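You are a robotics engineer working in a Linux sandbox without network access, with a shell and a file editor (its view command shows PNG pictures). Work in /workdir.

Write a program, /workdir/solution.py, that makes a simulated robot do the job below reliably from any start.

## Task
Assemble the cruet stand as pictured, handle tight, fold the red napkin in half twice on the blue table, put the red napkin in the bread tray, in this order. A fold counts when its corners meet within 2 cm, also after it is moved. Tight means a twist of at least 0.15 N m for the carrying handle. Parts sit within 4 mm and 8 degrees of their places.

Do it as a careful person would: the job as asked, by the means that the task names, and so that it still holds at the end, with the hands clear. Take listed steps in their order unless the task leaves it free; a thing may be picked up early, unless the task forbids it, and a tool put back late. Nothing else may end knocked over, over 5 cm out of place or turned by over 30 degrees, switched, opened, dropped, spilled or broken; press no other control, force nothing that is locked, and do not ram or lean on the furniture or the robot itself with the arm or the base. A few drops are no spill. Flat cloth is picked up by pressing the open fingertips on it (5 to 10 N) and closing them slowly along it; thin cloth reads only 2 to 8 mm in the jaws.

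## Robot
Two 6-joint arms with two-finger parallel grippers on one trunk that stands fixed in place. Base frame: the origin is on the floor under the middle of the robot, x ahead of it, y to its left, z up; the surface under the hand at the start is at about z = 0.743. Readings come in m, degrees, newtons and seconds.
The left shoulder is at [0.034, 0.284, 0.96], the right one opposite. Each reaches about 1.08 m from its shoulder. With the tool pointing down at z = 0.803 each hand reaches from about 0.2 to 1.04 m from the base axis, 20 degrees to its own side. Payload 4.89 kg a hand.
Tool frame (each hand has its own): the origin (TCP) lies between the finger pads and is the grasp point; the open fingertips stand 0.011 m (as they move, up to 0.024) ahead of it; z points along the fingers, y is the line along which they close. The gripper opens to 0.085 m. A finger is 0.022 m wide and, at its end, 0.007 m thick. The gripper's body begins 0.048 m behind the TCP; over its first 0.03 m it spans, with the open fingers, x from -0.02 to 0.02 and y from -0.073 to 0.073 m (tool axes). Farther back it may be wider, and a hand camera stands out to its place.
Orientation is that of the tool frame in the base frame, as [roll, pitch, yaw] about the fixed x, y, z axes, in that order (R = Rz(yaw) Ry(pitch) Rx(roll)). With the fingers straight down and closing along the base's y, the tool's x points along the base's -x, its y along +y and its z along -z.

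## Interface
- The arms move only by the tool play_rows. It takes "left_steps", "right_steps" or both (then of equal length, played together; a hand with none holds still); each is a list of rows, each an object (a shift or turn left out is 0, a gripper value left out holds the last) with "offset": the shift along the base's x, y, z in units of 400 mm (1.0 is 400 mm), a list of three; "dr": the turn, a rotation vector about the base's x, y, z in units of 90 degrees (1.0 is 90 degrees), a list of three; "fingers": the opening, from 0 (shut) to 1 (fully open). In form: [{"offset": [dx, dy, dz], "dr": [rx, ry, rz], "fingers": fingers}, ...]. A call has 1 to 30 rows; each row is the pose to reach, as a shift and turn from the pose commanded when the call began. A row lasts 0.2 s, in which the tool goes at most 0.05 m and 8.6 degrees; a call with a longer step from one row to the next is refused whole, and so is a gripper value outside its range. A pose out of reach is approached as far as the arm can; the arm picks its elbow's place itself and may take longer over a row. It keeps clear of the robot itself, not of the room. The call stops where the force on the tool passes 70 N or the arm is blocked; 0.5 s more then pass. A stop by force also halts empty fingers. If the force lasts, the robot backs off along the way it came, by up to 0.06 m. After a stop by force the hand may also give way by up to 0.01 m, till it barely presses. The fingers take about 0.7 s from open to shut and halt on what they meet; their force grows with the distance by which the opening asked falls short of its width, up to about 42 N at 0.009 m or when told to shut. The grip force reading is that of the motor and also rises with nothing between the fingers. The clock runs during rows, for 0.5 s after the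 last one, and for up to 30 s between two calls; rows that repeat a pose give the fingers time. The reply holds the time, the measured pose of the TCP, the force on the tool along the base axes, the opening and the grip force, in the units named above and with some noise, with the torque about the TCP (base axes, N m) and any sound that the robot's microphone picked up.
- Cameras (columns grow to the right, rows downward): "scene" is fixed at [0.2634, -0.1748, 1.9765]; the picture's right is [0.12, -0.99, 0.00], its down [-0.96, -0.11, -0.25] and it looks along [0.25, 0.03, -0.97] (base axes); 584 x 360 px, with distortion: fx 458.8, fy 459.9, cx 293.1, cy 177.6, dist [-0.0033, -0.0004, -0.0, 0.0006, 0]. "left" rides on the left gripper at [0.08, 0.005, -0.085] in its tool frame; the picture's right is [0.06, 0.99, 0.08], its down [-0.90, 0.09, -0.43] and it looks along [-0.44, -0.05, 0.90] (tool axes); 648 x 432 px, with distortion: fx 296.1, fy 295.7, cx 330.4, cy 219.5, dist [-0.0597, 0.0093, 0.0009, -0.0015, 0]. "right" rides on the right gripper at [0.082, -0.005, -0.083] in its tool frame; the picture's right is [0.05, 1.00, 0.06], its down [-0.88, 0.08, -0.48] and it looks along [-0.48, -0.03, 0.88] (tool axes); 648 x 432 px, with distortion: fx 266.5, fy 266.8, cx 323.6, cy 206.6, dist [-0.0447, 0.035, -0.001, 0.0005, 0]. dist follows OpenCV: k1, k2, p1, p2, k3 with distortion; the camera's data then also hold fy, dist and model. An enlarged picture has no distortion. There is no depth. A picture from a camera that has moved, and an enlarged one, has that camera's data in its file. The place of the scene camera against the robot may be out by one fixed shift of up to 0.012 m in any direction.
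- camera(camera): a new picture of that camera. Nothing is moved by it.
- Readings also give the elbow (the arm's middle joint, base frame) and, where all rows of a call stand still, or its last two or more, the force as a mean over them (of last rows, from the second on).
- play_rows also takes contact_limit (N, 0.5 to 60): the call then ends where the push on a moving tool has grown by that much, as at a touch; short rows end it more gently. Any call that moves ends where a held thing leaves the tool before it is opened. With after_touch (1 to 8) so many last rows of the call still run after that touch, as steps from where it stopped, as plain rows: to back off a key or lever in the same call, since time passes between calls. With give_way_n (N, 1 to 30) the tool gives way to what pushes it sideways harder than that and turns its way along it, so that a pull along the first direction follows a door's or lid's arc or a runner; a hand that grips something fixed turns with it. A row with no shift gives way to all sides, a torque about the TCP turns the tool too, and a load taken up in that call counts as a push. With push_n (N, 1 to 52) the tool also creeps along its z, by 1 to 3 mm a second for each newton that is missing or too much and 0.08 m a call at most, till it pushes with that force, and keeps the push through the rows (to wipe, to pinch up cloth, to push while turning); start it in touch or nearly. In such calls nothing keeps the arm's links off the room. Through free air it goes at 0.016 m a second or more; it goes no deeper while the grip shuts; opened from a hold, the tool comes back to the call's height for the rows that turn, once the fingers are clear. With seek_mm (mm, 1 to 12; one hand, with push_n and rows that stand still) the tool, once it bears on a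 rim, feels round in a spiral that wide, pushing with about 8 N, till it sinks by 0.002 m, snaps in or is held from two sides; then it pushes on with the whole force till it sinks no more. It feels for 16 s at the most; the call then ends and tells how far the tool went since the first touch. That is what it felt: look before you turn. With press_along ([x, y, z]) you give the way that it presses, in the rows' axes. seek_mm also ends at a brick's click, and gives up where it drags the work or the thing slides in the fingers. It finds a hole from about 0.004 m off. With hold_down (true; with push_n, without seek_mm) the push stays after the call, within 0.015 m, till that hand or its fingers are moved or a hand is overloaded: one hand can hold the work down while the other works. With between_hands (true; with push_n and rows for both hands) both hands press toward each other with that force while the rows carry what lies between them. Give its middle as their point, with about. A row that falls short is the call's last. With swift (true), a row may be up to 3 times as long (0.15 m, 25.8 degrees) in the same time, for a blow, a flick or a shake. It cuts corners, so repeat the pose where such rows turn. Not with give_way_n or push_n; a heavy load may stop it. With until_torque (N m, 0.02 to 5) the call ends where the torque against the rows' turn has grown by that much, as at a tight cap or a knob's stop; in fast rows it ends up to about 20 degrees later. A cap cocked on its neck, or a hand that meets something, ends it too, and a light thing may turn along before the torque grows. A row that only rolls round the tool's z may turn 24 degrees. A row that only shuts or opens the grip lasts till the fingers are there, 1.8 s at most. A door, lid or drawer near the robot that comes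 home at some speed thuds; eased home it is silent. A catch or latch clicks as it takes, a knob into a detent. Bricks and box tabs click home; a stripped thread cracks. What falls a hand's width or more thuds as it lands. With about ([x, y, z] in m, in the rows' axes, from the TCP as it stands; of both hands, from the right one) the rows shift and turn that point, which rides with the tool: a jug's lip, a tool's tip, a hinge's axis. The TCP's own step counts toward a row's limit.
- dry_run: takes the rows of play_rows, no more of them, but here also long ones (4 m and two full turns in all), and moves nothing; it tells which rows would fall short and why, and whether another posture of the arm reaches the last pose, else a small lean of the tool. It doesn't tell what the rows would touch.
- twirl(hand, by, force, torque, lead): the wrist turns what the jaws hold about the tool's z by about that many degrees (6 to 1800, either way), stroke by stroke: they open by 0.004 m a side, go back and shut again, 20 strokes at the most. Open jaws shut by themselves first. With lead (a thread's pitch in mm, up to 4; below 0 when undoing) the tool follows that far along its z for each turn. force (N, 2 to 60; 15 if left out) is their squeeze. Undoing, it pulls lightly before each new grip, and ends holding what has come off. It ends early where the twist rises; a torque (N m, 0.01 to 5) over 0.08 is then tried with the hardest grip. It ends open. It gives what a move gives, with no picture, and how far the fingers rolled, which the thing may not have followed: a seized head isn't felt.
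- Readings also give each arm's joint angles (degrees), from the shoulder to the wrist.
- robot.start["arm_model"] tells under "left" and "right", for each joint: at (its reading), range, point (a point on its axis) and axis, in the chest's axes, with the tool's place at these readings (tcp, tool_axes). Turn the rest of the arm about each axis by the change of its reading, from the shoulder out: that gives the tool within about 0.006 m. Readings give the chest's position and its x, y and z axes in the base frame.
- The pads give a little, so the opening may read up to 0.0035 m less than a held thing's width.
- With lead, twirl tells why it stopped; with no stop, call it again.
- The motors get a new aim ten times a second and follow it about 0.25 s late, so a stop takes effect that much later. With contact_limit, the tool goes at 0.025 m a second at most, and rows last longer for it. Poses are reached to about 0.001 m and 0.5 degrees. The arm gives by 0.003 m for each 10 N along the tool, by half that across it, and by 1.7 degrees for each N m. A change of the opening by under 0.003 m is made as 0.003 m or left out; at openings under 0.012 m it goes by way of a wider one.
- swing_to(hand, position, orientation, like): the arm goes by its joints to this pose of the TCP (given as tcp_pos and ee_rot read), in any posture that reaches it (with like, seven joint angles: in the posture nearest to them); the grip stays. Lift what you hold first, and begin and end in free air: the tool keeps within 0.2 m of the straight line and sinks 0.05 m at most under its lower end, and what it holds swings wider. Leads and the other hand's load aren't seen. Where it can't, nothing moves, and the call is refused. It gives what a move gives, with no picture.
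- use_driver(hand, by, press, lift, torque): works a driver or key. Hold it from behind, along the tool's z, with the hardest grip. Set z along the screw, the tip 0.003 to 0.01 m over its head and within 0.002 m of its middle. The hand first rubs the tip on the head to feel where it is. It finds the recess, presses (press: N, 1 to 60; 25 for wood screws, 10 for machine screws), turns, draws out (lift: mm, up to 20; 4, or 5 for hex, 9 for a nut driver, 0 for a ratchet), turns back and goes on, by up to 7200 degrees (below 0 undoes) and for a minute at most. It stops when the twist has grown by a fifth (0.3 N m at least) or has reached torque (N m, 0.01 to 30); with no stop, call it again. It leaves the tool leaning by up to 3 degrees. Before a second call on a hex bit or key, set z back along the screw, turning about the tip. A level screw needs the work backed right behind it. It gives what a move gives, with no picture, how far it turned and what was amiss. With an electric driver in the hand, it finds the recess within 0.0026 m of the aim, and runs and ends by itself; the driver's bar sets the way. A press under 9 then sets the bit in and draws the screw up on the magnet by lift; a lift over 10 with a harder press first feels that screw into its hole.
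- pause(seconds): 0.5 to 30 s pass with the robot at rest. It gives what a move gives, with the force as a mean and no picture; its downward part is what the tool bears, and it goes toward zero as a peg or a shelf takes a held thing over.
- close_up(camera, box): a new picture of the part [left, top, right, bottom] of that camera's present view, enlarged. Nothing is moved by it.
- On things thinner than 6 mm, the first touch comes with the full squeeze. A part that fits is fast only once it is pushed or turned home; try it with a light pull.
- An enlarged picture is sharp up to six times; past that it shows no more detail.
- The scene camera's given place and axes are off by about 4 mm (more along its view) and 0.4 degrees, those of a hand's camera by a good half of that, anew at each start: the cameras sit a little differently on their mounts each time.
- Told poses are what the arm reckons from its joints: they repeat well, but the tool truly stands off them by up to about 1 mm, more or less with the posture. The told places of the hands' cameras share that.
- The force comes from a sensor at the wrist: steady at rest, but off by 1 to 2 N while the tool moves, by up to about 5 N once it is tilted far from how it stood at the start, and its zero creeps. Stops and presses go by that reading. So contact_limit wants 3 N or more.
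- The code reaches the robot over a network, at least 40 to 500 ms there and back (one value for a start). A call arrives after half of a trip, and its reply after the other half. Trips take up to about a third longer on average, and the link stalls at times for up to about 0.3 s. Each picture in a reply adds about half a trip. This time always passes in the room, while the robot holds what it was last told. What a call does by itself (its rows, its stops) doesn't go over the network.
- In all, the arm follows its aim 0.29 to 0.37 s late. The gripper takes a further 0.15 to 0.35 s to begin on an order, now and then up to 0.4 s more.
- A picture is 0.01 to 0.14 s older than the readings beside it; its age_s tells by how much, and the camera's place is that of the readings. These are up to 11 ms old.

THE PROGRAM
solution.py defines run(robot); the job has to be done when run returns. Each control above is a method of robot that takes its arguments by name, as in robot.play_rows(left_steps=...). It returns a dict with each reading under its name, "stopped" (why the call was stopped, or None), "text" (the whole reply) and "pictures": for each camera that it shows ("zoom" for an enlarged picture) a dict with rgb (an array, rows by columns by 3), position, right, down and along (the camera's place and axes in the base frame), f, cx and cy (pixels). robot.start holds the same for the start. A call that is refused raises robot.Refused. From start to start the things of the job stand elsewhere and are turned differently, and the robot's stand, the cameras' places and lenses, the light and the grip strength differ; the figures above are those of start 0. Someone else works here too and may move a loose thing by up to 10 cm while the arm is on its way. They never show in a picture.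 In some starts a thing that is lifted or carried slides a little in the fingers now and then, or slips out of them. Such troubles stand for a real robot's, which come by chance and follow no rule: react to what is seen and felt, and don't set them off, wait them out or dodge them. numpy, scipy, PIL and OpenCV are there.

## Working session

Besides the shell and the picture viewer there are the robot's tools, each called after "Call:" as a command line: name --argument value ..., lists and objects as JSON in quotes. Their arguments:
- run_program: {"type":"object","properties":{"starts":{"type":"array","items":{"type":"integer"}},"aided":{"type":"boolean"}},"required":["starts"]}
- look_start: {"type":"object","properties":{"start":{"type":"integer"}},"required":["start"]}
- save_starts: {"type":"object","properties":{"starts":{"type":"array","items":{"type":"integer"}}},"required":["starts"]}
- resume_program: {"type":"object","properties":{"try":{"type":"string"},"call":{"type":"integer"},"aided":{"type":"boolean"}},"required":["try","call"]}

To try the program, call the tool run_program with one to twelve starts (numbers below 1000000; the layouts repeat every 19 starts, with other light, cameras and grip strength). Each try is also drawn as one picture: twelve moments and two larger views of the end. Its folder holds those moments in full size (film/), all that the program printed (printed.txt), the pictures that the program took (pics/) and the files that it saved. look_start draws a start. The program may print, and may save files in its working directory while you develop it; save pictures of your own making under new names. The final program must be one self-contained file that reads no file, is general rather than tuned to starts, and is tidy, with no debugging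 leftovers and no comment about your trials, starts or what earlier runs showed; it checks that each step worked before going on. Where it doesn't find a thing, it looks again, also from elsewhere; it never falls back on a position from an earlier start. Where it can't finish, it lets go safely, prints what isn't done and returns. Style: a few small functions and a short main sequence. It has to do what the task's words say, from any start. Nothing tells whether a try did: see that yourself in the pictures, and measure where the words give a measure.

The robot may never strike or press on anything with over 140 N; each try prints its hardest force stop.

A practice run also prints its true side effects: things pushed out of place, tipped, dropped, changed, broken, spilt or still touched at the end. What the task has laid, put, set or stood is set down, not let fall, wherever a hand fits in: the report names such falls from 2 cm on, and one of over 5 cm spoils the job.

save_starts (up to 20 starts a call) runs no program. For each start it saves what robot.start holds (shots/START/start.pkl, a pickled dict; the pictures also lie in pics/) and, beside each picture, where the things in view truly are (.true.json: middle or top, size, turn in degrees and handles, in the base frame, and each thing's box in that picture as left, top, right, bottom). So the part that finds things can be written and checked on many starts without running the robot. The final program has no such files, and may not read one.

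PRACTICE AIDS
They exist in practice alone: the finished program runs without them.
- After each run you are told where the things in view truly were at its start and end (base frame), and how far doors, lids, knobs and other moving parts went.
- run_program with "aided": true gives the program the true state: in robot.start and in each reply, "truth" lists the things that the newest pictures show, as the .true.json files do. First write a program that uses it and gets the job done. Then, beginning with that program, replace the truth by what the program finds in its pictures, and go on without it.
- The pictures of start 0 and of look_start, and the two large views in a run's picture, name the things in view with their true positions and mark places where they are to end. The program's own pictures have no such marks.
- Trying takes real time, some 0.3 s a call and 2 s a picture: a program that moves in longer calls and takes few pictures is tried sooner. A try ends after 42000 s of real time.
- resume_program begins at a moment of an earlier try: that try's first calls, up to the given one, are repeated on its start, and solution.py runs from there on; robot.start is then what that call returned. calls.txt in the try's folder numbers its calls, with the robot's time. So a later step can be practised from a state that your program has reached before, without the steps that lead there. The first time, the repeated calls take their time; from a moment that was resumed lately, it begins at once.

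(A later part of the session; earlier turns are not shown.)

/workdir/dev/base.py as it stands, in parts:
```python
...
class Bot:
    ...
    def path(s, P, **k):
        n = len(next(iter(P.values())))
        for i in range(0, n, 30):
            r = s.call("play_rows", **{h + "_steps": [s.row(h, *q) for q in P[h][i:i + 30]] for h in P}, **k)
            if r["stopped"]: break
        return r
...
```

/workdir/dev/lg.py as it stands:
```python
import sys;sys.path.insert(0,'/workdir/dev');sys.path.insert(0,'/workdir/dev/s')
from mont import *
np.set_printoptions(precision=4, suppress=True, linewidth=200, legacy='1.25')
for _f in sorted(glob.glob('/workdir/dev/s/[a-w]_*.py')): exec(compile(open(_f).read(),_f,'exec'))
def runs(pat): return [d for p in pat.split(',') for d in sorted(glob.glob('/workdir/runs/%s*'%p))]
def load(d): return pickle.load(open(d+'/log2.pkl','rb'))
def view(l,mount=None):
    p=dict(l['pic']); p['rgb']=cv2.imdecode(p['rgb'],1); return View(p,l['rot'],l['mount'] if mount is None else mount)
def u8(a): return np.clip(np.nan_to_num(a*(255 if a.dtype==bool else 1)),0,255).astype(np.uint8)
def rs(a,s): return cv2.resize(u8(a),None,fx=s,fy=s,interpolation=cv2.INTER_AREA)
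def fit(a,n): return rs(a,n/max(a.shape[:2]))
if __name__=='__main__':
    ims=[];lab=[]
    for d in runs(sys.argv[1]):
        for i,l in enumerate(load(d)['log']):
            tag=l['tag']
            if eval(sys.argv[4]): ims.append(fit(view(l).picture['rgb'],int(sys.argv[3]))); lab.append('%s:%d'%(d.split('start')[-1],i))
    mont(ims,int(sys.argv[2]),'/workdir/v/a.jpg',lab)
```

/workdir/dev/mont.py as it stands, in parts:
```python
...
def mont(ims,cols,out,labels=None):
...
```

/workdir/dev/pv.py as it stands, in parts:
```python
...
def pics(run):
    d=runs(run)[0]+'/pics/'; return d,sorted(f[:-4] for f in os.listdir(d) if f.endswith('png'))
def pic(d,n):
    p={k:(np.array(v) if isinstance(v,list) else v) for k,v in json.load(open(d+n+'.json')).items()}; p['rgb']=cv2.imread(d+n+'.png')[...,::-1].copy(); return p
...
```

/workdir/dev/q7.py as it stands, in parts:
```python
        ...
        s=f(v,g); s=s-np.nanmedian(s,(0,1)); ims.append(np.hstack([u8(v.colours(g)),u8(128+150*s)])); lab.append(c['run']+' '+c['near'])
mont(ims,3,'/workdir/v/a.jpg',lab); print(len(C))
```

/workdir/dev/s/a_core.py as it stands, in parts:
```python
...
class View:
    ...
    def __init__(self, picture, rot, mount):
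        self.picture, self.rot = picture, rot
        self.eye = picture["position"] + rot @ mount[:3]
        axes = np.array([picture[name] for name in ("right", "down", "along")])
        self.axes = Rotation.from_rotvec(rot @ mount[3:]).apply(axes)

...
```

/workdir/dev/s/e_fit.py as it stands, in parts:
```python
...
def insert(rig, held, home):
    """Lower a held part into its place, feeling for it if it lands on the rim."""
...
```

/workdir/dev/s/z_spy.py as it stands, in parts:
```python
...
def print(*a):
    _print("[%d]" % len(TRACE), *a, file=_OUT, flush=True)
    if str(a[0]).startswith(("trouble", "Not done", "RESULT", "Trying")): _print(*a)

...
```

Call:
run_program --starts '[5704,5705,5706,5707,5708,5710,5711,5712,5713,5714,5715,7609]'

```text
start 5704: the program ran to its end; ended at 643 s after 283 calls; force stops 0; side effects: none; picture: runs/071_start5704/film.png
truly, at the start (base frame, m): cruet stand middle [0.763, 0.178, 0.757], turned -92.0 degrees; oil cruet middle [0.577, 0.238, 0.787], turned -179.0 degrees; vinegar cruet middle [0.549, 0.326, 0.787], turned 145.0 degrees; salt pot middle [0.645, 0.308, 0.765], turned -119.0 degrees; paprika pot middle [0.551, 0.104, 0.765], turned -127.0 degrees; cork stopper middle [0.656, 0.172, 0.749], turned -52.0 degrees; cork stopper middle [0.622, 0.103, 0.749], turned 15.0 degrees; carrying handle middle [0.834, 0.334, 0.804], turned -87.0 degrees; red napkin middle [0.659, -0.136, 0.737], its own corners [[0.499, 0.037, 0.737], [0.488, -0.285, 0.737], [0.811, -0.302, 0.737], [0.821, 0.021, 0.737]], 100% lying open; blue table top [0.747, -0.099, 0.737], turned -93.0 degrees; bread tray inside top [0.629, -0.435, 0.742], turned -106.0 degrees; bread tray middle [0.629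, -0.435, 0.749], turned -106.0 degrees; red tape gun middle [0.704, 0.512, 0.766], turned 23.0 degrees; cruet leaflet middle [0.963, 0.17, 0.872], turned -93.0 degrees; tumbler middle [0.587, 0.599, 0.783], turned 125.0 degrees
truly, at the end (base frame, m): cruet stand middle [0.764, 0.178, 0.757], turned -93.0 degrees; oil cruet middle [0.8, 0.223, 0.8], turned -179.0 degrees; vinegar cruet middle [0.797, 0.129, 0.8], turned 144.0 degrees; salt pot middle [0.727, 0.227, 0.777], turned -118.0 degrees; paprika pot middle [0.722, 0.134, 0.777], turned -127.0 degrees; cork stopper middle [0.797, 0.129, 0.851], turned -53.0 degrees; cork stopper middle [0.8, 0.223, 0.851], turned 15.0 degrees; carrying handle middle [0.764, 0.178, 0.832], turned 130.0 degrees; red napkin middle [0.625, -0.434, 0.747], its own corners [[0.716, -0.386, 0.745], [0.714, -0.386, 0.744], [0.721, -0.386, 0.743], [0.722, -0.392, 0.742]], 27% lying open; blue table top [0.747, -0.099, 0.737], turned -93.0 degrees; bread tray inside top [0.629, -0.435, 0.742], turned -106.0 degrees; tumbler middle [0.587, 0.599, 0.783], turned 125.0 degrees; bread tray middle [0.629, -0.435, 0.749], turned -106.0 degrees; red tape gun middle [0.704, 0.512, 0.766], turned 23.0 degrees
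truly, parts that move: brown carton right top flap turns from 90 (shut) to 0 (open) degrees: -0 at the start, -0 to -0 on the way, -0 at the end; brown carton back top flap turns from 90 (shut) to 0 (open) degrees: 0 at the start, 0 to 0 on the way, 0 at the end

start 5705: the program ran to its end; ended at 563 s after 280 calls; force stops 0; side effects: none; picture: runs/071_start5705/film.png
truly, at the start (base frame, m): cruet stand middle [0.75, 0.205, 0.767], turned -96.0 degrees; oil cruet middle [0.78, 0.426, 0.794], turned -137.0 degrees; vinegar cruet middle [0.63, 0.343, 0.794], turned 48.0 degrees; salt pot middle [0.553, 0.254, 0.774], turned -87.0 degrees; paprika pot middle [0.619, 0.266, 0.774], turned 90.0 degrees; cork stopper middle [0.628, 0.167, 0.76], turned 133.0 degrees; cork stopper middle [0.554, 0.151, 0.76], turned 64.0 degrees; carrying handle middle [0.73, 0.335, 0.808], turned -51.0 degrees; red napkin middle [0.632, -0.091, 0.75], its own corners [[0.447, 0.056, 0.75], [0.486, -0.265, 0.75], [0.808, -0.232, 0.75], [0.768, 0.089, 0.75]], 100% lying open; blue table top [0.746, -0.065, 0.749], turned -89.0 degrees; bread tray inside top [0.589, -0.397, 0.754], turned -87.0 degrees; bread tray middle [0.589, -0.397, 0.762], turned -87.0 degrees; red tape gun middle [0.617, 0.566, 0.778], turned 42.0 degrees
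truly, at the end (base frame, m): cruet stand middle [0.75, 0.206, 0.767], turned -96.0 degrees; oil cruet middle [0.784, 0.244, 0.805], turned -137.0 degrees; vinegar cruet middle [0.776, 0.164, 0.805], turned 48.0 degrees; salt pot middle [0.72, 0.25, 0.785], turned -87.0 degrees; paprika pot middle [0.712, 0.17, 0.785], turned 90.0 degrees; cork stopper middle [0.776, 0.164, 0.849], turned 133.0 degrees; cork stopper middle [0.784, 0.244, 0.849], turned 65.0 degrees; carrying handle middle [0.75, 0.206, 0.832], turned 1.0 degrees; red napkin middle [0.584, -0.396, 0.759], its own corners [[0.658, -0.32, 0.757], [0.656, -0.321, 0.756], [0.659, -0.319, 0.755], [0.661, -0.324, 0.755]], 26% lying open; blue table top [0.746, -0.065, 0.749], turned -89.0 degrees; bread tray inside top [0.589, -0.397, 0.754], turned -87.0 degrees; bread tray middle [0.589, -0.397, 0.762], turned -87.0 degrees; red tape gun middle [0.617, 0.566, 0.778], turned 42.0 degrees
truly, parts that move: brown carton right top flap turns from 90 (shut) to 0 (open) degrees: -0 at the start, -0 to -0 on the way, -0 at the end

start 5706: the program ran to its end; ended at 613 s after 314 calls; force stops 0; side effects: none; picture: runs/071_start5706/film.png
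truly, at the start (base frame, m): cruet stand middle [0.8, 0.176, 0.758], turned -91.0 degrees; oil cruet middle [0.647, 0.33, 0.789], turned 44.0 degrees; vinegar cruet middle [0.603, 0.192, 0.789], turned 32.0 degrees; salt pot middle [0.828, 0.354, 0.766], turned -141.0 degrees; paprika pot middle [0.677, 0.079, 0.766], turned 166.0 degrees; cork stopper middle [0.743, 0.303, 0.75], turned 90.0 degrees; cork stopper middle [0.615, 0.259, 0.75], turned 99.0 degrees; carrying handle middle [0.684, 0.194, 0.806], turned -70.0 degrees; red napkin middle [0.723, -0.11, 0.738], its own corners [[0.56, 0.061, 0.738], [0.554, -0.262, 0.738], [0.877, -0.274, 0.738], [0.882, 0.049, 0.738]], 100% lying open; blue table top [0.807, -0.11, 0.738], turned -90.0 degrees; bread tray inside top [0.686, -0.439, 0.743], turned -91.0 degrees; bread tray middle [0.686, -0.439, 0.751], turned -91.0 degrees
truly, at the end (base frame, m): cruet stand middle [0.8, 0.176, 0.758], turned -91.0 degrees; oil cruet middle [0.834, 0.222, 0.802], turned 45.0 degrees; vinegar cruet middle [0.834, 0.128, 0.802], turned 33.0 degrees; salt pot middle [0.761, 0.224, 0.779], turned -140.0 degrees; paprika pot middle [0.76, 0.13, 0.779], turned 166.0 degrees; cork stopper middle [0.834, 0.128, 0.853], turned 90.0 degrees; cork stopper middle [0.834, 0.222, 0.853], turned 99.0 degrees; carrying handle middle [0.8, 0.176, 0.834], turned -65.0 degrees; red napkin middle [0.679, -0.445, 0.746], its own corners [[0.743, -0.372, 0.746], [0.753, -0.373, 0.745], [0.757, -0.371, 0.744], [0.759, -0.375, 0.743]], 26% lying open; blue table top [0.807, -0.11, 0.738], turned -90.0 degrees; bread tray inside top [0.686, -0.439, 0.743], turned -91.0 degrees; red tape gun middle [0.66, 0.563, 0.767], turned 8.0 degrees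; bread tray middle [0.686, -0.439, 0.751], turned -91.0 degrees
truly, parts that move: brown carton right bottom flap turns from 90 (shut) to 0 (open) degrees: -0 at the start, -0 to -0 on the way, -0 at the end; brown carton back bottom flap turns from 90 (shut) to 0 (open) degrees: 0 at the start, 0 to 0 on the way, 0 at the end; brown carton right wall turns from 90 (shut) to 0 (open) degrees: 2 at the start, 2 to 2 on the way, 2 at the end
Trying again: the cork is not in the fingers

start 5707: the program ran to its end; ended at 704 s after 277 calls; force stops 0; side effects: none; picture: runs/071_start5707/film.png
truly, at the start (base frame, m): cruet stand middle [0.879, 0.213, 0.77], turned -95.0 degrees; oil cruet middle [0.639, 0.426, 0.802], turned 56.0 degrees; vinegar cruet middle [0.648, 0.195, 0.802], turned -62.0 degrees; salt pot middle [0.686, 0.3, 0.779], turned 144.0 degrees; paprika pot middle [0.71, 0.382, 0.779], turned 122.0 degrees; cork stopper middle [0.809, 0.386, 0.762], turned -115.0 degrees; cork stopper middle [0.77, 0.244, 0.762], turned 107.0 degrees; carrying handle middle [0.859, 0.344, 0.819], turned -97.0 degrees; red napkin middle [0.798, -0.083, 0.75], its own corners [[0.628, 0.081, 0.75], [0.635, -0.242, 0.75], [0.959, -0.241, 0.75], [0.951, 0.082, 0.75]], 100% lying open; blue table top [0.879, -0.045, 0.75], turned -91.0 degrees; bread tray inside top [0.845, -0.403, 0.755], turned -75.0 degrees; bread tray middle [0.845, -0.403, 0.762], turned -75.0 degrees; preserve jar middle [0.92, 0.614, 0.807], turned 176.0 degrees; red tape gun middle [0.777, 0.674, 0.779], turned 40.0 degrees
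truly, at the end (base frame, m): cruet stand middle [0.88, 0.213, 0.77], turned -94.0 degrees; oil cruet middle [0.917, 0.257, 0.815], turned 56.0 degrees; vinegar cruet middle [0.911, 0.162, 0.815], turned -61.0 degrees; salt pot middle [0.843, 0.264, 0.792], turned 144.0 degrees; paprika pot middle [0.835, 0.169, 0.792], turned 122.0 degrees; cork stopper middle [0.911, 0.162, 0.867], turned -116.0 degrees; cork stopper middle [0.917, 0.257, 0.867], turned 108.0 degrees; carrying handle middle [0.88, 0.213, 0.847], turned 62.0 degrees; red napkin middle [0.843, -0.407, 0.758], its own corners [[0.893, -0.311, 0.758], [0.892, -0.314, 0.757], [0.893, -0.314, 0.756], [0.897, -0.319, 0.755]], 27% lying open; blue table top [0.879, -0.045, 0.75], turned -91.0 degrees; bread tray inside top [0.845, -0.403, 0.755], turned -75.0 degrees
truly, parts that move: brown carton right top flap turns from 90 (shut) to 0 (open) degrees: -0 at the start, -0 to -0 on the way, -0 at the end

start 5708: the program ran to its end; ended at 570 s after 284 calls; force stops 0; side effects: none; picture: runs/071_start5708/film.png
truly, at the start (base frame, m): cruet stand middle [0.744, 0.331, 0.762], turned -98.0 degrees; oil cruet middle [0.513, 0.396, 0.789], turned 149.0 degrees; vinegar cruet middle [0.817, 0.512, 0.789], turned 54.0 degrees; salt pot middle [0.599, 0.421, 0.769], turned -115.0 degrees; paprika pot middle [0.484, 0.145, 0.769], turned 166.0 degrees; cork stopper middle [0.708, 0.224, 0.755], turned -158.0 degrees; cork stopper middle [0.651, 0.374, 0.755], turned -152.0 degrees; carrying handle middle [0.677, 0.483, 0.804], turned -117.0 degrees; red napkin middle [0.683, 0.025, 0.744], its own corners [[0.509, 0.185, 0.745], [0.525, -0.138, 0.745], [0.847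, -0.129, 0.745], [0.832, 0.194, 0.745]], 100% lying open; blue table top [0.763, 0.064, 0.744], turned -90.0 degrees; bread tray inside top [0.662, -0.266, 0.749], turned -83.0 degrees; bread tray middle [0.662, -0.266, 0.757], turned -83.0 degrees; craft bottle middle [0.691, 0.698, 0.8], turned -38.0 degrees; syrup bottle middle [0.5, 0.696, 0.81], turned -120.0 degrees; cruet leaflet middle [0.967, 0.345, 0.874], turned -87.0 degrees; red tape gun middle [0.664, 0.801, 0.773], turned 4.0 degrees
truly, at the end (base frame, m): cruet stand middle [0.744, 0.332, 0.762], turned -96.0 degrees; oil cruet middle [0.777, 0.37, 0.8], turned 149.0 degrees; vinegar cruet middle [0.769, 0.288, 0.8], turned 54.0 degrees; salt pot middle [0.714, 0.378, 0.78], turned -116.0 degrees; paprika pot middle [0.705, 0.296, 0.78], turned 169.0 degrees; cork stopper middle [0.777, 0.37, 0.846], turned -158.0 degrees; cork stopper middle [0.769, 0.288, 0.846], turned -162.0 degrees; carrying handle middle [0.744, 0.332, 0.828], turned -53.0 degrees; red napkin middle [0.657, -0.268, 0.755], its own corners [[0.725, -0.187, 0.753], [0.723, -0.186, 0.752], [0.725, -0.183, 0.751], [0.723, -0.187, 0.75]], 27% lying open; blue table top [0.763, 0.064, 0.744], turned -90.0 degrees; bread tray inside top [0.662, -0.266, 0.749], turned -83.0 degrees; syrup bottle middle [0.5, 0.696, 0.81], turned -120.0 degrees; bread tray middle [0.662, -0.266, 0.757], turned -83.0 degrees; craft bottle middle [0.691, 0.698, 0.8], turned -38.0 degrees

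start 5710: the program ran to its end; ended at 636 s after 311 calls; force stops 0; side effects: none; picture: runs/071_start5710/film.png
truly, at the start (base frame, m): cruet stand middle [0.787, 0.09, 0.765], turned -83.0 degrees; oil cruet middle [0.813, 0.236, 0.792], turned -108.0 degrees; vinegar cruet middle [0.586, 0.244, 0.792], turned -155.0 degrees; salt pot middle [0.575, 0.057, 0.772], turned -123.0 degrees; paprika pot middle [0.668, 0.27, 0.772], turned 120.0 degrees; cork stopper middle [0.699, 0.197, 0.758], turned 141.0 degrees; cork stopper middle [0.606, 0.289, 0.758], turned -169.0 degrees; carrying handle middle [0.855, 0.285, 0.808], turned -105.0 degrees; red napkin middle [0.64, -0.206, 0.748], its own corners [[0.492, -0.022, 0.748], [0.459, -0.343, 0.748], [0.78, -0.383, 0.748], [0.813, -0.062, 0.748]], 100% lying open; blue table top [0.745, -0.177, 0.747], turned -95.0 degrees; bread tray inside top [0.689, -0.528, 0.752], turned -93.0 degrees; tumbler middle [0.635, 0.494, 0.793], turned -5.0 degrees; red tape gun middle [0.756, 0.45, 0.776], turned 57.0 degrees; bread tray middle [0.689, -0.528, 0.76], turned -93.0 degrees
truly, at the end (base frame, m): cruet stand middle [0.787, 0.09, 0.765], turned -81.0 degrees; oil cruet middle [0.81, 0.135, 0.804], turned -108.0 degrees; vinegar cruet middle [0.823, 0.053, 0.804], turned -155.0 degrees; salt pot middle [0.745, 0.125, 0.784], turned -124.0 degrees; paprika pot middle [0.759, 0.043, 0.784], turned 120.0 degrees; cork stopper middle [0.823, 0.053, 0.85], turned 145.0 degrees; cork stopper middle [0.81, 0.135, 0.85], turned -169.0 degrees; carrying handle middle [0.787, 0.09, 0.832], turned 55.0 degrees; red napkin middle [0.684, -0.528, 0.757], its own corners [[0.765, -0.46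, 0.756], [0.761, -0.459, 0.755], [0.768, -0.459, 0.753], [0.769, -0.465, 0.753]], 27% lying open; blue table top [0.745, -0.177, 0.747], turned -95.0 degrees; bread tray inside top [0.689, -0.528, 0.752], turned -93.0 degrees; tumbler middle [0.635, 0.494, 0.793], turned -5.0 degrees; bread tray middle [0.689, -0.528, 0.76], turned -93.0 degrees; red tape gun middle [0.756, 0.45, 0.776], turned 57.0 degrees
truly, parts that move: brown carton right top flap turns from 90 (shut) to 0 (open) degrees: -0 at the start, -0 to -0 on the way, -0 at the end
Trying again: the cork is not in the fingers

start 5711: the program ran to its end; ended at 555 s after 283 calls; force stops 0; side effects: none; picture: runs/071_start5711/film.png
truly, at the start (base frame, m): cruet stand middle [0.721, 0.424, 0.764], turned -88.0 degrees; oil cruet middle [0.508, 0.482, 0.793], turned 85.0 degrees; vinegar cruet middle [0.551, 0.619, 0.793], turned 11.0 degrees; salt pot middle [0.761, 0.587, 0.772], turned -62.0 degrees; paprika pot middle [0.598, 0.398, 0.772], turned -116.0 degrees; cork stopper middle [0.604, 0.552, 0.757], turned 59.0 degrees; cork stopper middle [0.615, 0.276, 0.757], turned 59.0 degrees; carrying handle middle [0.585, 0.449, 0.809], turned -111.0 degrees; red napkin middle [0.649, 0.08, 0.746], its own corners [[0.489, 0.254, 0.746], [0.478, -0.069, 0.746], [0.8, -0.087, 0.746], [0.812, 0.236, 0.746]], 100% lying open; blue table top [0.751, 0.111, 0.745], turned -87.0 degrees; bread tray inside top [0.729, -0.218, 0.751], turned -92.0 degrees; bread tray middle [0.729, -0.218, 0.758], turned -92.0 degrees
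truly, at the end (base frame, m): cruet stand middle [0.721, 0.426, 0.764], turned -85.0 degrees; oil cruet middle [0.748, 0.473, 0.805], turned 85.0 degrees; vinegar cruet middle [0.757, 0.386, 0.805], turned 11.0 degrees; salt pot middle [0.681, 0.467, 0.784], turned -63.0 degrees; paprika pot middle [0.688, 0.38, 0.784], turned -116.0 degrees; cork stopper middle [0.748, 0.473, 0.853], turned 58.0 degrees; cork stopper middle [0.757, 0.386, 0.853], turned 59.0 degrees; carrying handle middle [0.721, 0.426, 0.835], turned -128.0 degrees; red napkin middle [0.724, -0.221, 0.757], its own corners [[0.8, -0.151, 0.754], [0.798, -0.149, 0.753], [0.806, -0.147, 0.751], [0.808, -0.156, 0.751]], 27% lying open; blue table top [0.751, 0.111, 0.745], turned -87.0 degrees; bread tray inside top [0.729, -0.218, 0.751], turned -92.0 degrees; fig jar middle [0.464, 0.801, 0.81], turned -114.0 degrees; red tape gun middle [0.601, 0.738, 0.774], turned 24.0 degrees
truly, parts that move: brown carton back top flap turns from 90 (shut) to 0 (open) degrees: 0 at the start, 0 to 0 on the way, 0 at the end; brown carton right top flap turns from 90 (shut) to 0 (open) degrees: -0 at the start, -0 to -0 on the way, -0 at the end

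start 5712: the program ran to its end; ended at 629 s after 287 calls; force stops 0; side effects: none; picture: runs/071_start5712/film.png
truly, at the start (base frame, m): cruet stand middle [0.822, 0.183, 0.75], turned -82.0 degrees; oil cruet middle [0.666, 0.242, 0.777], turned 90.0 degrees; vinegar cruet middle [0.671, 0.356, 0.777], turned 29.0 degrees; salt pot middle [0.693, 0.165, 0.757], turned 68.0 degrees; paprika pot middle [0.779, 0.38, 0.757], turned 81.0 degrees; cork stopper middle [0.808, 0.284, 0.743], turned 171.0 degrees; cork stopper middle [0.733, 0.335, 0.743], turned 34.0 degrees; carrying handle middle [0.913, 0.337, 0.792], turned -107.0 degrees; red napkin middle [0.73, -0.146, 0.732], its own corners [[0.556, 0.014, 0.732], [0.571, -0.309, 0.732], [0.894, -0.3, 0.732], [0.879, 0.023, 0.732]], 100% lying open; blue table top [0.836, -0.12, 0.732], turned -91.0 degrees; bread tray inside top [0.659, -0.434, 0.737], turned -91.0 degrees; bread tray middle [0.659, -0.434, 0.745], turned -91.0 degrees; red tape gun middle [0.721, 0.554, 0.761], turned 1.0 degrees; craft bottle middle [0.885, 0.589, 0.788], turned -129.0 degrees
truly, at the end (base frame, m): cruet stand middle [0.82, 0.175, 0.75], turned -79.0 degrees; oil cruet middle [0.841, 0.221, 0.788], turned 90.0 degrees; vinegar cruet middle [0.856, 0.141, 0.788], turned 29.0 degrees; salt pot middle [0.778, 0.21, 0.768], turned 68.0 degrees; paprika pot middle [0.793, 0.129, 0.768], turned 81.0 degrees; cork stopper middle [0.841, 0.221, 0.834], turned 172.0 degrees; cork stopper middle [0.856, 0.141, 0.834], turned 34.0 degrees; carrying handle middle [0.82, 0.175, 0.816], turned 86.0 degrees; red napkin middle [0.655, -0.439, 0.741], its own corners [[0.73, -0.361, 0.74], [0.726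, -0.362, 0.739], [0.728, -0.36, 0.738], [0.731, -0.368, 0.737]], 28% lying open; blue table top [0.836, -0.12, 0.732], turned -91.0 degrees; bread tray inside top [0.659, -0.434, 0.737], turned -91.0 degrees; bread tray middle [0.659, -0.434, 0.745], turned -91.0 degrees; red tape gun middle [0.721, 0.554, 0.761], turned 1.0 degrees
truly, parts that move: brown carton right top flap turns from 90 (shut) to 0 (open) degrees: -0 at the start, -0 to -0 on the way, -0 at the end; brown carton back top flap turns from 90 (shut) to 0 (open) degrees: 0 at the start, 0 to 0 on the way, 0 at the end

start 5713: the program ran to its end; ended at 646 s after 283 calls; force stops 0; side effects: none; picture: runs/071_start5713/film.png
truly, at the start (base frame, m): cruet stand middle [0.808, 0.219, 0.758], turned -96.0 degrees; oil cruet middle [0.629, 0.276, 0.787], turned -94.0 degrees; vinegar cruet middle [0.649, 0.361, 0.787], turned 73.0 degrees; salt pot middle [0.822, 0.354, 0.765], turned -68.0 degrees; paprika pot middle [0.51, 0.164, 0.765], turned -99.0 degrees; cork stopper middle [0.576, 0.225, 0.75], turned -53.0 degrees; cork stopper middle [0.617, 0.439, 0.75], turned -132.0 degrees; carrying handle middle [0.793, 0.418, 0.803], turned -97.0 degrees; red napkin middle [0.679, -0.047, 0.739], its own corners [[0.536, 0.141, 0.739], [0.494, -0.18, 0.739], [0.814, -0.228, 0.739], [0.855, 0.093, 0.739]], 100% lying open; blue table top [0.776, -0.018, 0.738], turned -94.0 degrees; bread tray inside top [0.607, -0.363, 0.744], turned -75.0 degrees; fig jar middle [0.573, 0.687, 0.803], turned 166.0 degrees; red tape gun middle [0.768, 0.646, 0.767], turned 24.0 degrees; bread tray middle [0.607, -0.363, 0.752], turned -75.0 degrees
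truly, at the end (base frame, m): cruet stand middle [0.808, 0.219, 0.758], turned -96.0 degrees; oil cruet middle [0.846, 0.261, 0.799], turned -94.0 degrees; vinegar cruet middle [0.837, 0.171, 0.799], turned 72.0 degrees; salt pot middle [0.775, 0.268, 0.777], turned -69.0 degrees; paprika pot middle [0.767, 0.178, 0.777], turned -99.0 degrees; cork stopper middle [0.837, 0.171, 0.848], turned -52.0 degrees; cork stopper middle [0.846, 0.261, 0.848], turned -132.0 degrees; carrying handle middle [0.808, 0.219, 0.829], turned -58.0 degrees; red napkin middle [0.603, -0.367, 0.747], its own corners [[0.651, -0.273, 0.747], [0.655, -0.275, 0.746], [0.66, -0.275, 0.745], [0.66, -0.279, 0.744]], 27% lying open; blue table top [0.776, -0.018, 0.738], turned -94.0 degrees; bread tray inside top [0.607, -0.363, 0.744], turned -75.0 degrees; bread tray middle [0.607, -0.363, 0.752], turned -75.0 degrees; fig jar middle [0.573, 0.687, 0.803], turned 166.0 degrees
truly, parts that move: brown carton right bottom flap turns from 90 (shut) to 0 (open) degrees: -0 at the start, -0 to -0 on the way, -0 at the end

start 5714: the program ran to its end; ended at 624 s after 281 calls; force stops 0; side effects: none; picture: runs/071_start5714/film.png
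truly, at the start (base frame, m): cruet stand middle [0.693, 0.246, 0.749], turned -97.0 degrees; oil cruet middle [0.452, 0.228, 0.777], turned -63.0 degrees; vinegar cruet middle [0.575, 0.329, 0.777], turned -81.0 degrees; salt pot middle [0.526, 0.174, 0.756], turned -92.0 degrees; paprika pot middle [0.471, 0.374, 0.756], turned 50.0 degrees; cork stopper middle [0.569, 0.167, 0.742], turned -152.0 degrees; cork stopper middle [0.446, 0.427, 0.742], turned 109.0 degrees; carrying handle middle [0.722, 0.362, 0.793], turned -68.0 degrees; red napkin middle [0.633, -0.048, 0.731], its own corners [[0.47, 0.123, 0.731], [0.465, -0.2, 0.731], [0.788, -0.212, 0.731], [0.793, 0.111, 0.731]], 100% lying open; blue table top [0.713, -0.01, 0.731], turned -88.0 degrees; bread tray inside top [0.696, -0.346, 0.735], turned -82.0 degrees; bread tray middle [0.696, -0.346, 0.743], turned -82.0 degrees; red tape gun middle [0.546, 0.634, 0.76], turned 59.0 degrees
truly, at the end (base frame, m): cruet stand middle [0.693, 0.247, 0.749], turned -90.0 degrees; oil cruet middle [0.724, 0.29, 0.789], turned -63.0 degrees; vinegar cruet middle [0.725, 0.204, 0.789], turned -81.0 degrees; salt pot middle [0.657, 0.29, 0.768], turned -92.0 degrees; paprika pot middle [0.656, 0.205, 0.768], turned 50.0 degrees; cork stopper middle [0.725, 0.204, 0.836], turned -153.0 degrees; cork stopper middle [0.724, 0.29, 0.836], turned 110.0 degrees; carrying handle middle [0.693, 0.247, 0.818], turned 131.0 degrees; red napkin middle [0.691, -0.349, 0.739], its own corners [[0.754, -0.269, 0.738], [0.754, -0.27, 0.738], [0.755, -0.267, 0.736], [0.76, -0.272, 0.736]], 27% lying open; blue table top [0.713, -0.01, 0.731], turned -88.0 degrees; bread tray inside top [0.696, -0.346, 0.735], turned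 -82.0 degrees; red tape gun middle [0.546, 0.634, 0.76], turned 59.0 degrees; bread tray middle [0.696, -0.346, 0.743], turned -82.0 degrees

start 5715: the program ran to its end; ended at 600 s after 286 calls; force stops 0; side effects: none; picture: runs/071_start5715/film.png
truly, at the start (base frame, m): cruet stand middle [0.712, 0.246, 0.754], turned -95.0 degrees; oil cruet middle [0.552, 0.168, 0.782], turned -63.0 degrees; vinegar cruet middle [0.626, 0.385, 0.782], turned 21.0 degrees; salt pot middle [0.787, 0.416, 0.761], turned -164.0 degrees; paprika pot middle [0.481, 0.197, 0.761], turned -166.0 degrees; cork stopper middle [0.508, 0.296, 0.746], turned 43.0 degrees; cork stopper middle [0.815, 0.288, 0.746], turned 16.0 degrees; carrying handle middle [0.688, 0.462, 0.798], turned -101.0 degrees; red napkin middle [0.666, -0.047, 0.735], its own corners [[0.5, 0.121, 0.736], [0.5, -0.202, 0.736], [0.823, -0.209, 0.736], [0.823, 0.115, 0.736]], 100% lying open; blue table top [0.749, -0.012, 0.735], turned -88.0 degrees; bread tray inside top [0.684, -0.354, 0.74], turned -77.0 degrees; bread tray middle [0.684, -0.354, 0.747], turned -77.0 degrees; tumbler middle [0.467, 0.656, 0.781], turned -141.0 degrees; red tape gun middle [0.61, 0.63, 0.764], turned 70.0 degrees; syrup bottle middle [0.739, 0.64, 0.801], turned 166.0 degrees
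truly, at the end (base frame, m): cruet stand middle [0.713, 0.246, 0.754], turned -93.0 degrees; oil cruet middle [0.747, 0.288, 0.794], turned -63.0 degrees; vinegar cruet middle [0.743, 0.201, 0.794], turned 21.0 degrees; salt pot middle [0.679, 0.292, 0.773], turned -164.0 degrees; paprika pot middle [0.674, 0.205, 0.773], turned -166.0 degrees; cork stopper middle [0.747, 0.288, 0.842], turned 44.0 degrees; cork stopper middle [0.743, 0.201, 0.842], turned 15.0 degrees; carrying handle middle [0.713, 0.246, 0.824], turned -138.0 degrees; red napkin middle [0.681, -0.36, 0.743], its own corners [[0.738, -0.276, 0.743], [0.736, -0.274, 0.743], [0.733, -0.268, 0.741], [0.73, -0.27, 0.74]], 26% lying open; blue table top [0.749, -0.012, 0.735], turned -88.0 degrees; bread tray inside top [0.684, -0.354, 0.74], turned -77.0 degrees; tumbler middle [0.467, 0.656, 0.781], turned -141.0 degrees; red tape gun middle [0.61, 0.63, 0.764], turned 70.0 degrees; bread tray middle [0.684, -0.354, 0.747], turned -77.0 degrees; syrup bottle middle [0.739, 0.64, 0.801], turned 166.0 degrees
truly, parts that move: brown carton right top flap turns from 90 (shut) to 0 (open) degrees: -0 at the start, -0 to -0 on the way, -0 at the end

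start 7609: the program ran to its end; ended at 595 s after 295 calls; force stops 0; side effects: none; picture: runs/071_start7609/film.png
truly, at the start (base frame, m): cruet stand middle [0.83, 0.075, 0.75], turned -95.0 degrees; oil cruet middle [0.664, 0.243, 0.777], turned -141.0 degrees; vinegar cruet middle [0.879, 0.33, 0.777], turned 54.0 degrees; salt pot middle [0.653, 0.345, 0.757], turned 57.0 degrees; paprika pot middle [0.633, 0.146, 0.757], turned 168.0 degrees; cork stopper middle [0.581, 0.061, 0.743], turned 173.0 degrees; cork stopper middle [0.627, 0.057, 0.743], turned -141.0 degrees; carrying handle middle [0.785, 0.281, 0.791], turned -88.0 degrees; red napkin middle [0.743, -0.179, 0.732], its own corners [[0.583, -0.005, 0.733], [0.571, -0.328, 0.733], [0.894, -0.346, 0.733], [0.906, -0.023, 0.733]], 100% lying open; blue table top [0.825, -0.15, 0.732], turned -93.0 degrees; bread tray inside top [0.755, -0.467, 0.737], turned -94.0 degrees; bread tray middle [0.755, -0.467, 0.745], turned -94.0 degrees; red tape gun middle [0.779, 0.474, 0.761], turned -4.0 degrees; cruet leaflet middle [1.022, 0.003, 0.855], turned -94.0 degrees
truly, at the end (base frame, m): cruet stand middle [0.83, 0.074, 0.75], turned -87.0 degrees; oil cruet middle [0.858, 0.116, 0.788], turned -141.0 degrees; vinegar cruet middle [0.863, 0.034, 0.788], turned 53.0 degrees; salt pot middle [0.794, 0.111, 0.768], turned 47.0 degrees; paprika pot middle [0.799, 0.031, 0.768], turned 167.0 degrees; cork stopper middle [0.858, 0.116, 0.833], turned 173.0 degrees; cork stopper middle [0.863, 0.034, 0.833], turned -141.0 degrees; carrying handle middle [0.83, 0.074, 0.816], turned -148.0 degrees; red napkin middle [0.755, -0.472, 0.741], its own corners [[0.828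, -0.397, 0.74], [0.83, -0.399, 0.74], [0.836, -0.405, 0.738], [0.839, -0.41, 0.738]], 27% lying open; blue table top [0.825, -0.15, 0.732], turned -93.0 degrees; bread tray inside top [0.755, -0.467, 0.737], turned -94.0 degrees; bread tray middle [0.755, -0.467, 0.745], turned -94.0 degrees
```

```bash
cd /workdir; ls runs/071_start5706 runs/071_start5706/film; python - <<'E'
import numpy as np, itertools
C={5704:[[0.716,-0.386,0.745],[0.714,-0.386,0.744],[0.721,-0.386,0.743],[0.722,-0.392,0.742]],
5705:[[0.658,-0.32,0.757],[0.656,-0.321,0.756],[0.659,-0.319,0.755],[0.661,-0.324,0.755]],
5706:[[0.743,-0.372,0.746],[0.753,-0.373,0.745],[0.757,-0.371,0.744],[0.759,-0.375,0.743]],
5707:[[0.893,-0.311,0.758],[0.892,-0.314,0.757],[0.893,-0.314,0.756],[0.897,-0.319,0.755]],
5708:[[0.725,-0.187,0.753],[0.723,-0.186,0.752],[0.725,-0.183,0.751],[0.723,-0.187,0.75]],
5710:[[0.765,-0.46,0.756],[0.761,-0.459,0.755],[0.768,-0.459,0.753],[0.769,-0.465,0.753]],
5711:[[0.8,-0.151,0.754],[0.798,-0.149,0.753],[0.806,-0.147,0.751],[0.808,-0.156,0.751]],
5712:[[0.73,-0.361,0.74],[0.726,-0.362,0.739],[0.728,-0.36,0.738],[0.731,-0.368,0.737]],
5713:[[0.651,-0.273,0.747],[0.655,-0.275,0.746],[0.66,-0.275,0.745],[0.66,-0.279,0.744]],
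5714:[[0.754,-0.269,0.738],[0.754,-0.27,0.738],[0.755,-0.267,0.736],[0.76,-0.272,0.736]],
5715:[[0.738,-0.276,0.743],[0.736,-0.274,0.743],[0.733,-0.268,0.741],[0.73,-0.27,0.74]],
7609:[[0.828,-0.397,0.74],[0.83,-0.399,0.74],[0.836,-0.405,0.738],[0.839,-0.41,0.738]]}
for k,c in C.items():
    c=np.array(c); print(k, round(1000*max(np.linalg.norm(a-b) for a,b in itertools.combinations(c,2)),1))
E
grep -n -i "torque" runs/071_start5706/calls.txt | cut -c1-260 | head; head -5 runs/071_start5706/calls.txt | cut -c1-200
```

```text
runs/071_start5706:
calls.txt
film
film.png
pics
printed.txt
solution.py

runs/071_start5706/film:
00_0s.png
01_28s.png
02_59s.png
03_84s.png
04_113s.png
05_150s.png
06_206s.png
07_263s.png
08_326s.png
09_404s.png
10_504s.png
11_613s.png
5704 10.2
5705 5.9
5706 16.6
5707 9.4
5708 4.6
5710 10.2
5711 12.4
5712 8.6
5713 11.2
5714 7.1
5715 10.4
7609 17.1
1 0.1 s camera
2 0.1 s camera
3 1.5 s play_rows
4 1.5 s camera
5 1.6 s camera
```

View /workdir/runs/071_start5706/film.png

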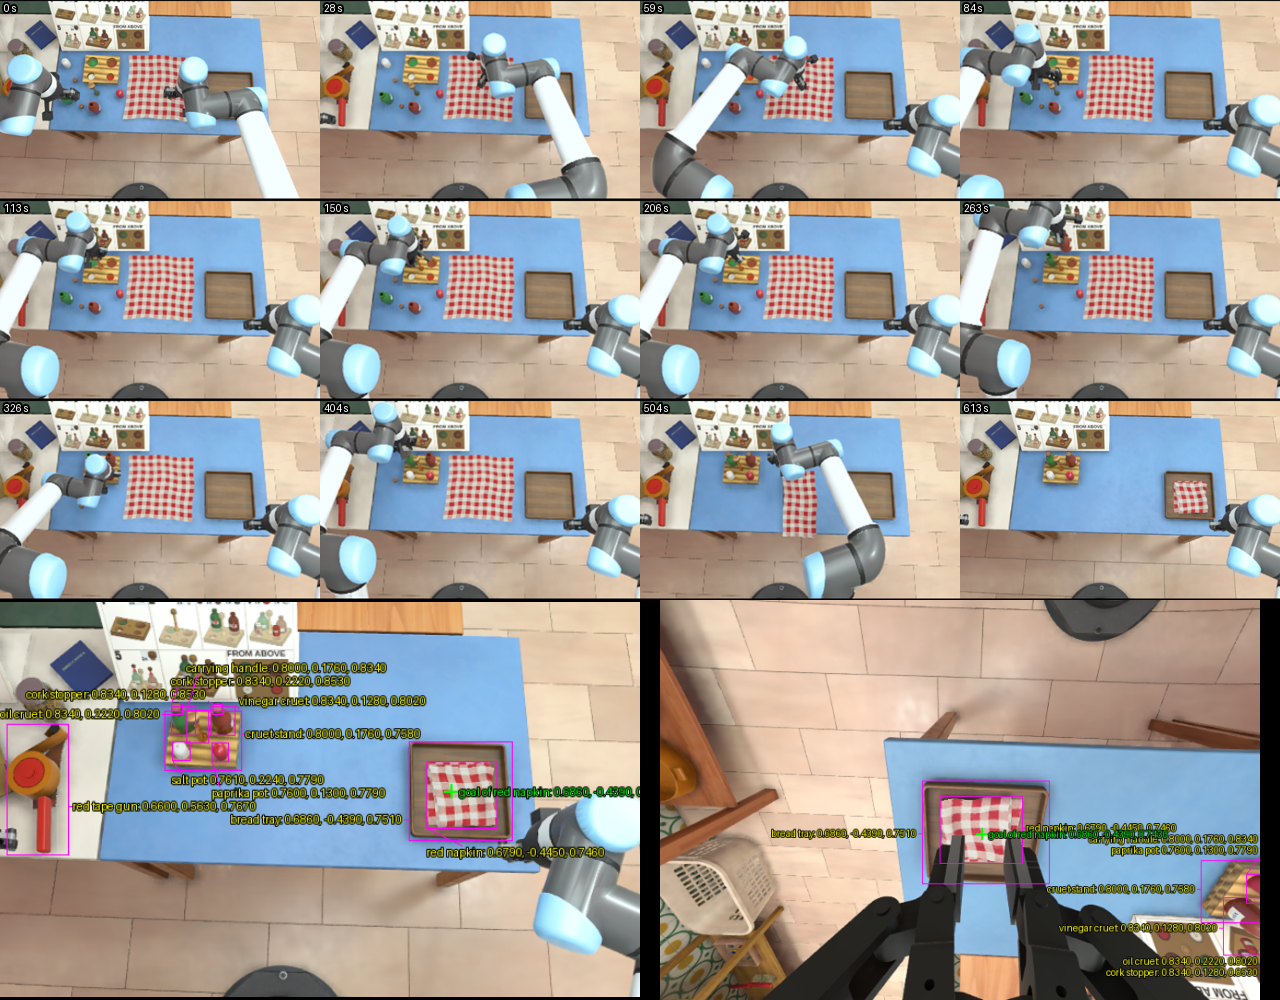

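View /workdir/runs/071_start7609/film.png

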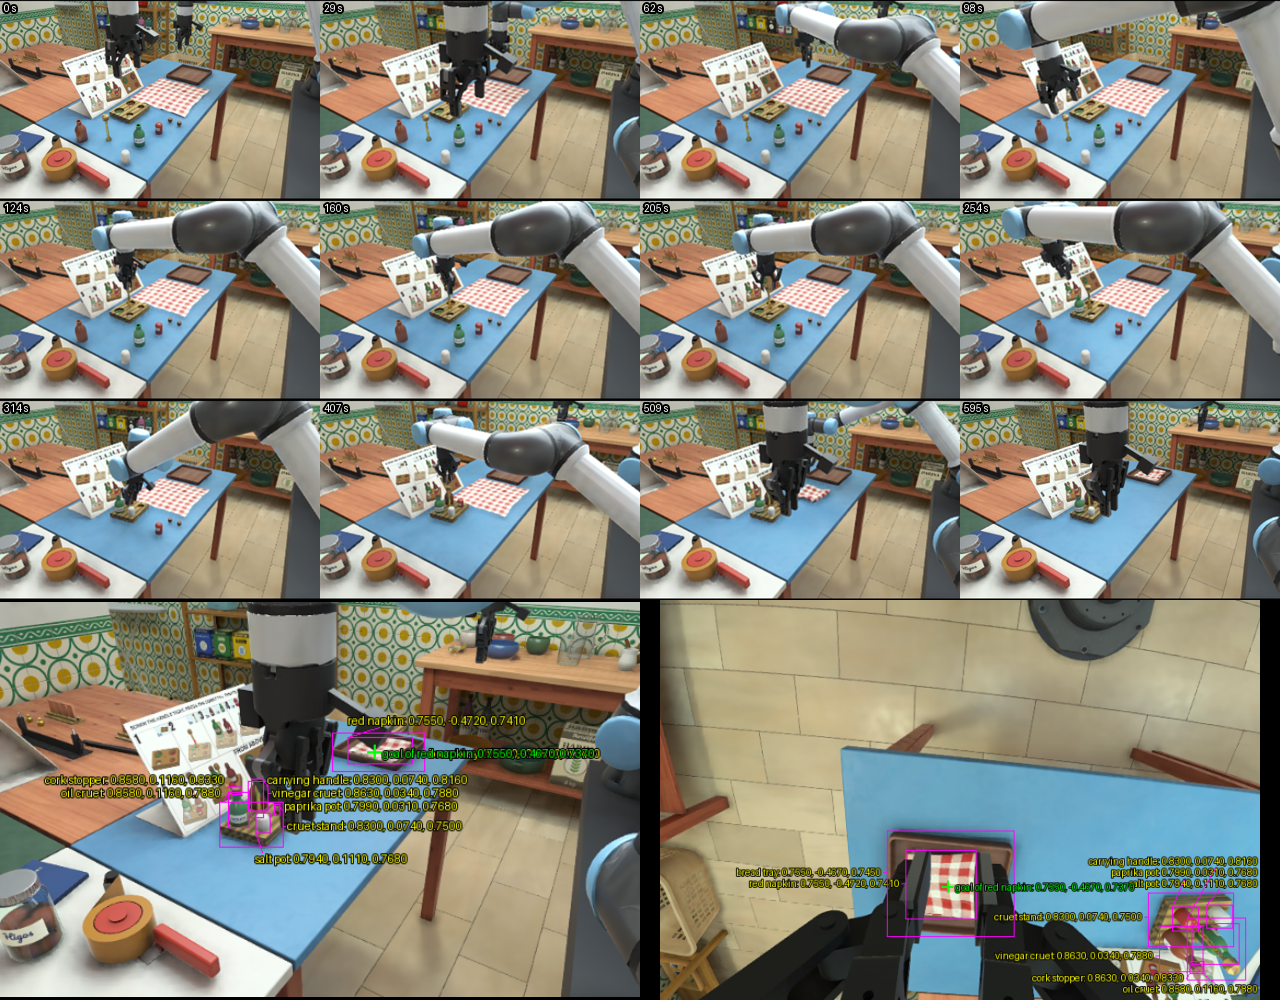

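```bash
cd /workdir; cat dev/pv.py; ls runs/071_start5706/pics | grep -v json | tr '\n' ' ' | cut -c1-3000
```

```text
from lg import *
import os
def pics(run):
    d=runs(run)[0]+'/pics/'; return d,sorted(f[:-4] for f in os.listdir(d) if f.endswith('png'))
def pic(d,n):
    p={k:(np.array(v) if isinstance(v,list) else v) for k,v in json.load(open(d+n+'.json')).items()}; p['rgb']=cv2.imread(d+n+'.png')[...,::-1].copy(); return p
def ax(p): return np.array([p[k] for k in ('right','down','along')])
def pview(d,n,hand,mount=np.zeros(6)):
    p=pic(d,n); return View(p,ax(p).T@ax(pic(d,'000_'+hand))@tool(0),mount)
000_left.png 000_right.png 000_scene.png 001_left.png 002_right.png 004_left.png 005_right.png 007_left.png 008_right.png 019_right.png 022_right.png 024_right.png 027_right.png 032_left.png 035_left.png 037_left.png 040_left.png 044_left.png 046_left.png 048_left.png 051_left.png 053_left.png 056_left.png 058_zoom.png 061_zoom.png 063_zoom.png 065_zoom.png 068_zoom.png 070_zoom.png 072_zoom.png 075_zoom.png 077_zoom.png 130_zoom.png 132_zoom.png 134_zoom.png 150_zoom.png 153_zoom.png 155_zoom.png 171_zoom.png 173_zoom.png 175_zoom.png 190_zoom.png 193_zoom.png 195_zoom.png 210_zoom.png 212_zoom.png 214_zoom.png 216_zoom.png 226_left.png 228_left.png 230_left.png 233_left.png 235_left.png 237_left.png 239_zoom.png 241_zoom.png 243_zoom.png 245_zoom.png 248_zoom.png 269_zoom.png 271_zoom.png 294_right.png 297_right.png 300_left.png 301_right.png 314_right.png 320_right.png 328_right.png 335_right.png 343_right.png 345_right.png 347_right.png 355_zoom.png 
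```

```bash
cd /workdir; python - <<'E'
import sys; sys.path.insert(0,'dev')
from pv import *
ims=[];lab=[]
for r in sorted(glob.glob('runs/071_*')):
    d,ns=pics(r.split('/')[-1])
    left=[n for n in ns if n.endswith('left') and int(n[:3])>41][:6]
    ims.append(fit(pic(d,left[4])['rgb'],480)); lab.append(r[-4:])
mont(ims,4,'/workdir/v/a.jpg',lab)
ims=[];lab=[]
for r in ('071_start5706','071_start5710'):
    d,ns=pics(r)
    left=[n for n in ns if n.endswith('left') and int(n[:3])>41]
    i=ns.index(left[6])
    for n in (left[1],ns[i-1],left[7]):
        p=pic(d,n); ims.append(fit(p['rgb'],480)); lab.append(r[-4:]+' '+n)
    for n in [ns[i-1]]+ns[i+6:i+14]: print(r,n,pic(d,n)['position'])
mont(ims,3,'/workdir/v/b.jpg',lab)
E
```

```text
071_start5706 216_zoom [0.6143 0.2609 1.0573]
071_start5706 239_zoom [0.8039 0.1766 1.0662]
071_start5706 241_zoom [0.6663 0.2404 1.0573]
071_start5706 243_zoom [0.7443 0.304  1.057 ]
071_start5706 245_zoom [0.8353 0.2241 1.068 ]
071_start5706 248_zoom [0.6651 0.2417 1.0573]
071_start5706 269_zoom [0.8335 0.1288 1.0674]
071_start5706 271_zoom [0.7441 0.3048 1.0581]
071_start5706 294_right [0.4999 0.0004 1.0372]
071_start5710 238_zoom [0.6986 0.1978 1.0667]
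071_start5710 260_zoom [0.7881 0.0913 1.0717]
071_start5710 262_zoom [0.6921 0.3248 1.066 ]
071_start5710 263_zoom [0.6921 0.325  1.0661]
071_start5710 265_zoom [0.6694 0.2453 1.0665]
071_start5710 267_zoom [0.822  0.0519 1.0763]
071_start5710 269_zoom [0.6709 0.2445 1.0672]
071_start5710 292_right [ 0.4491 -0.0021  1.0469]
071_start5710 296_right [ 0.6424 -0.2101  1.1077]
```

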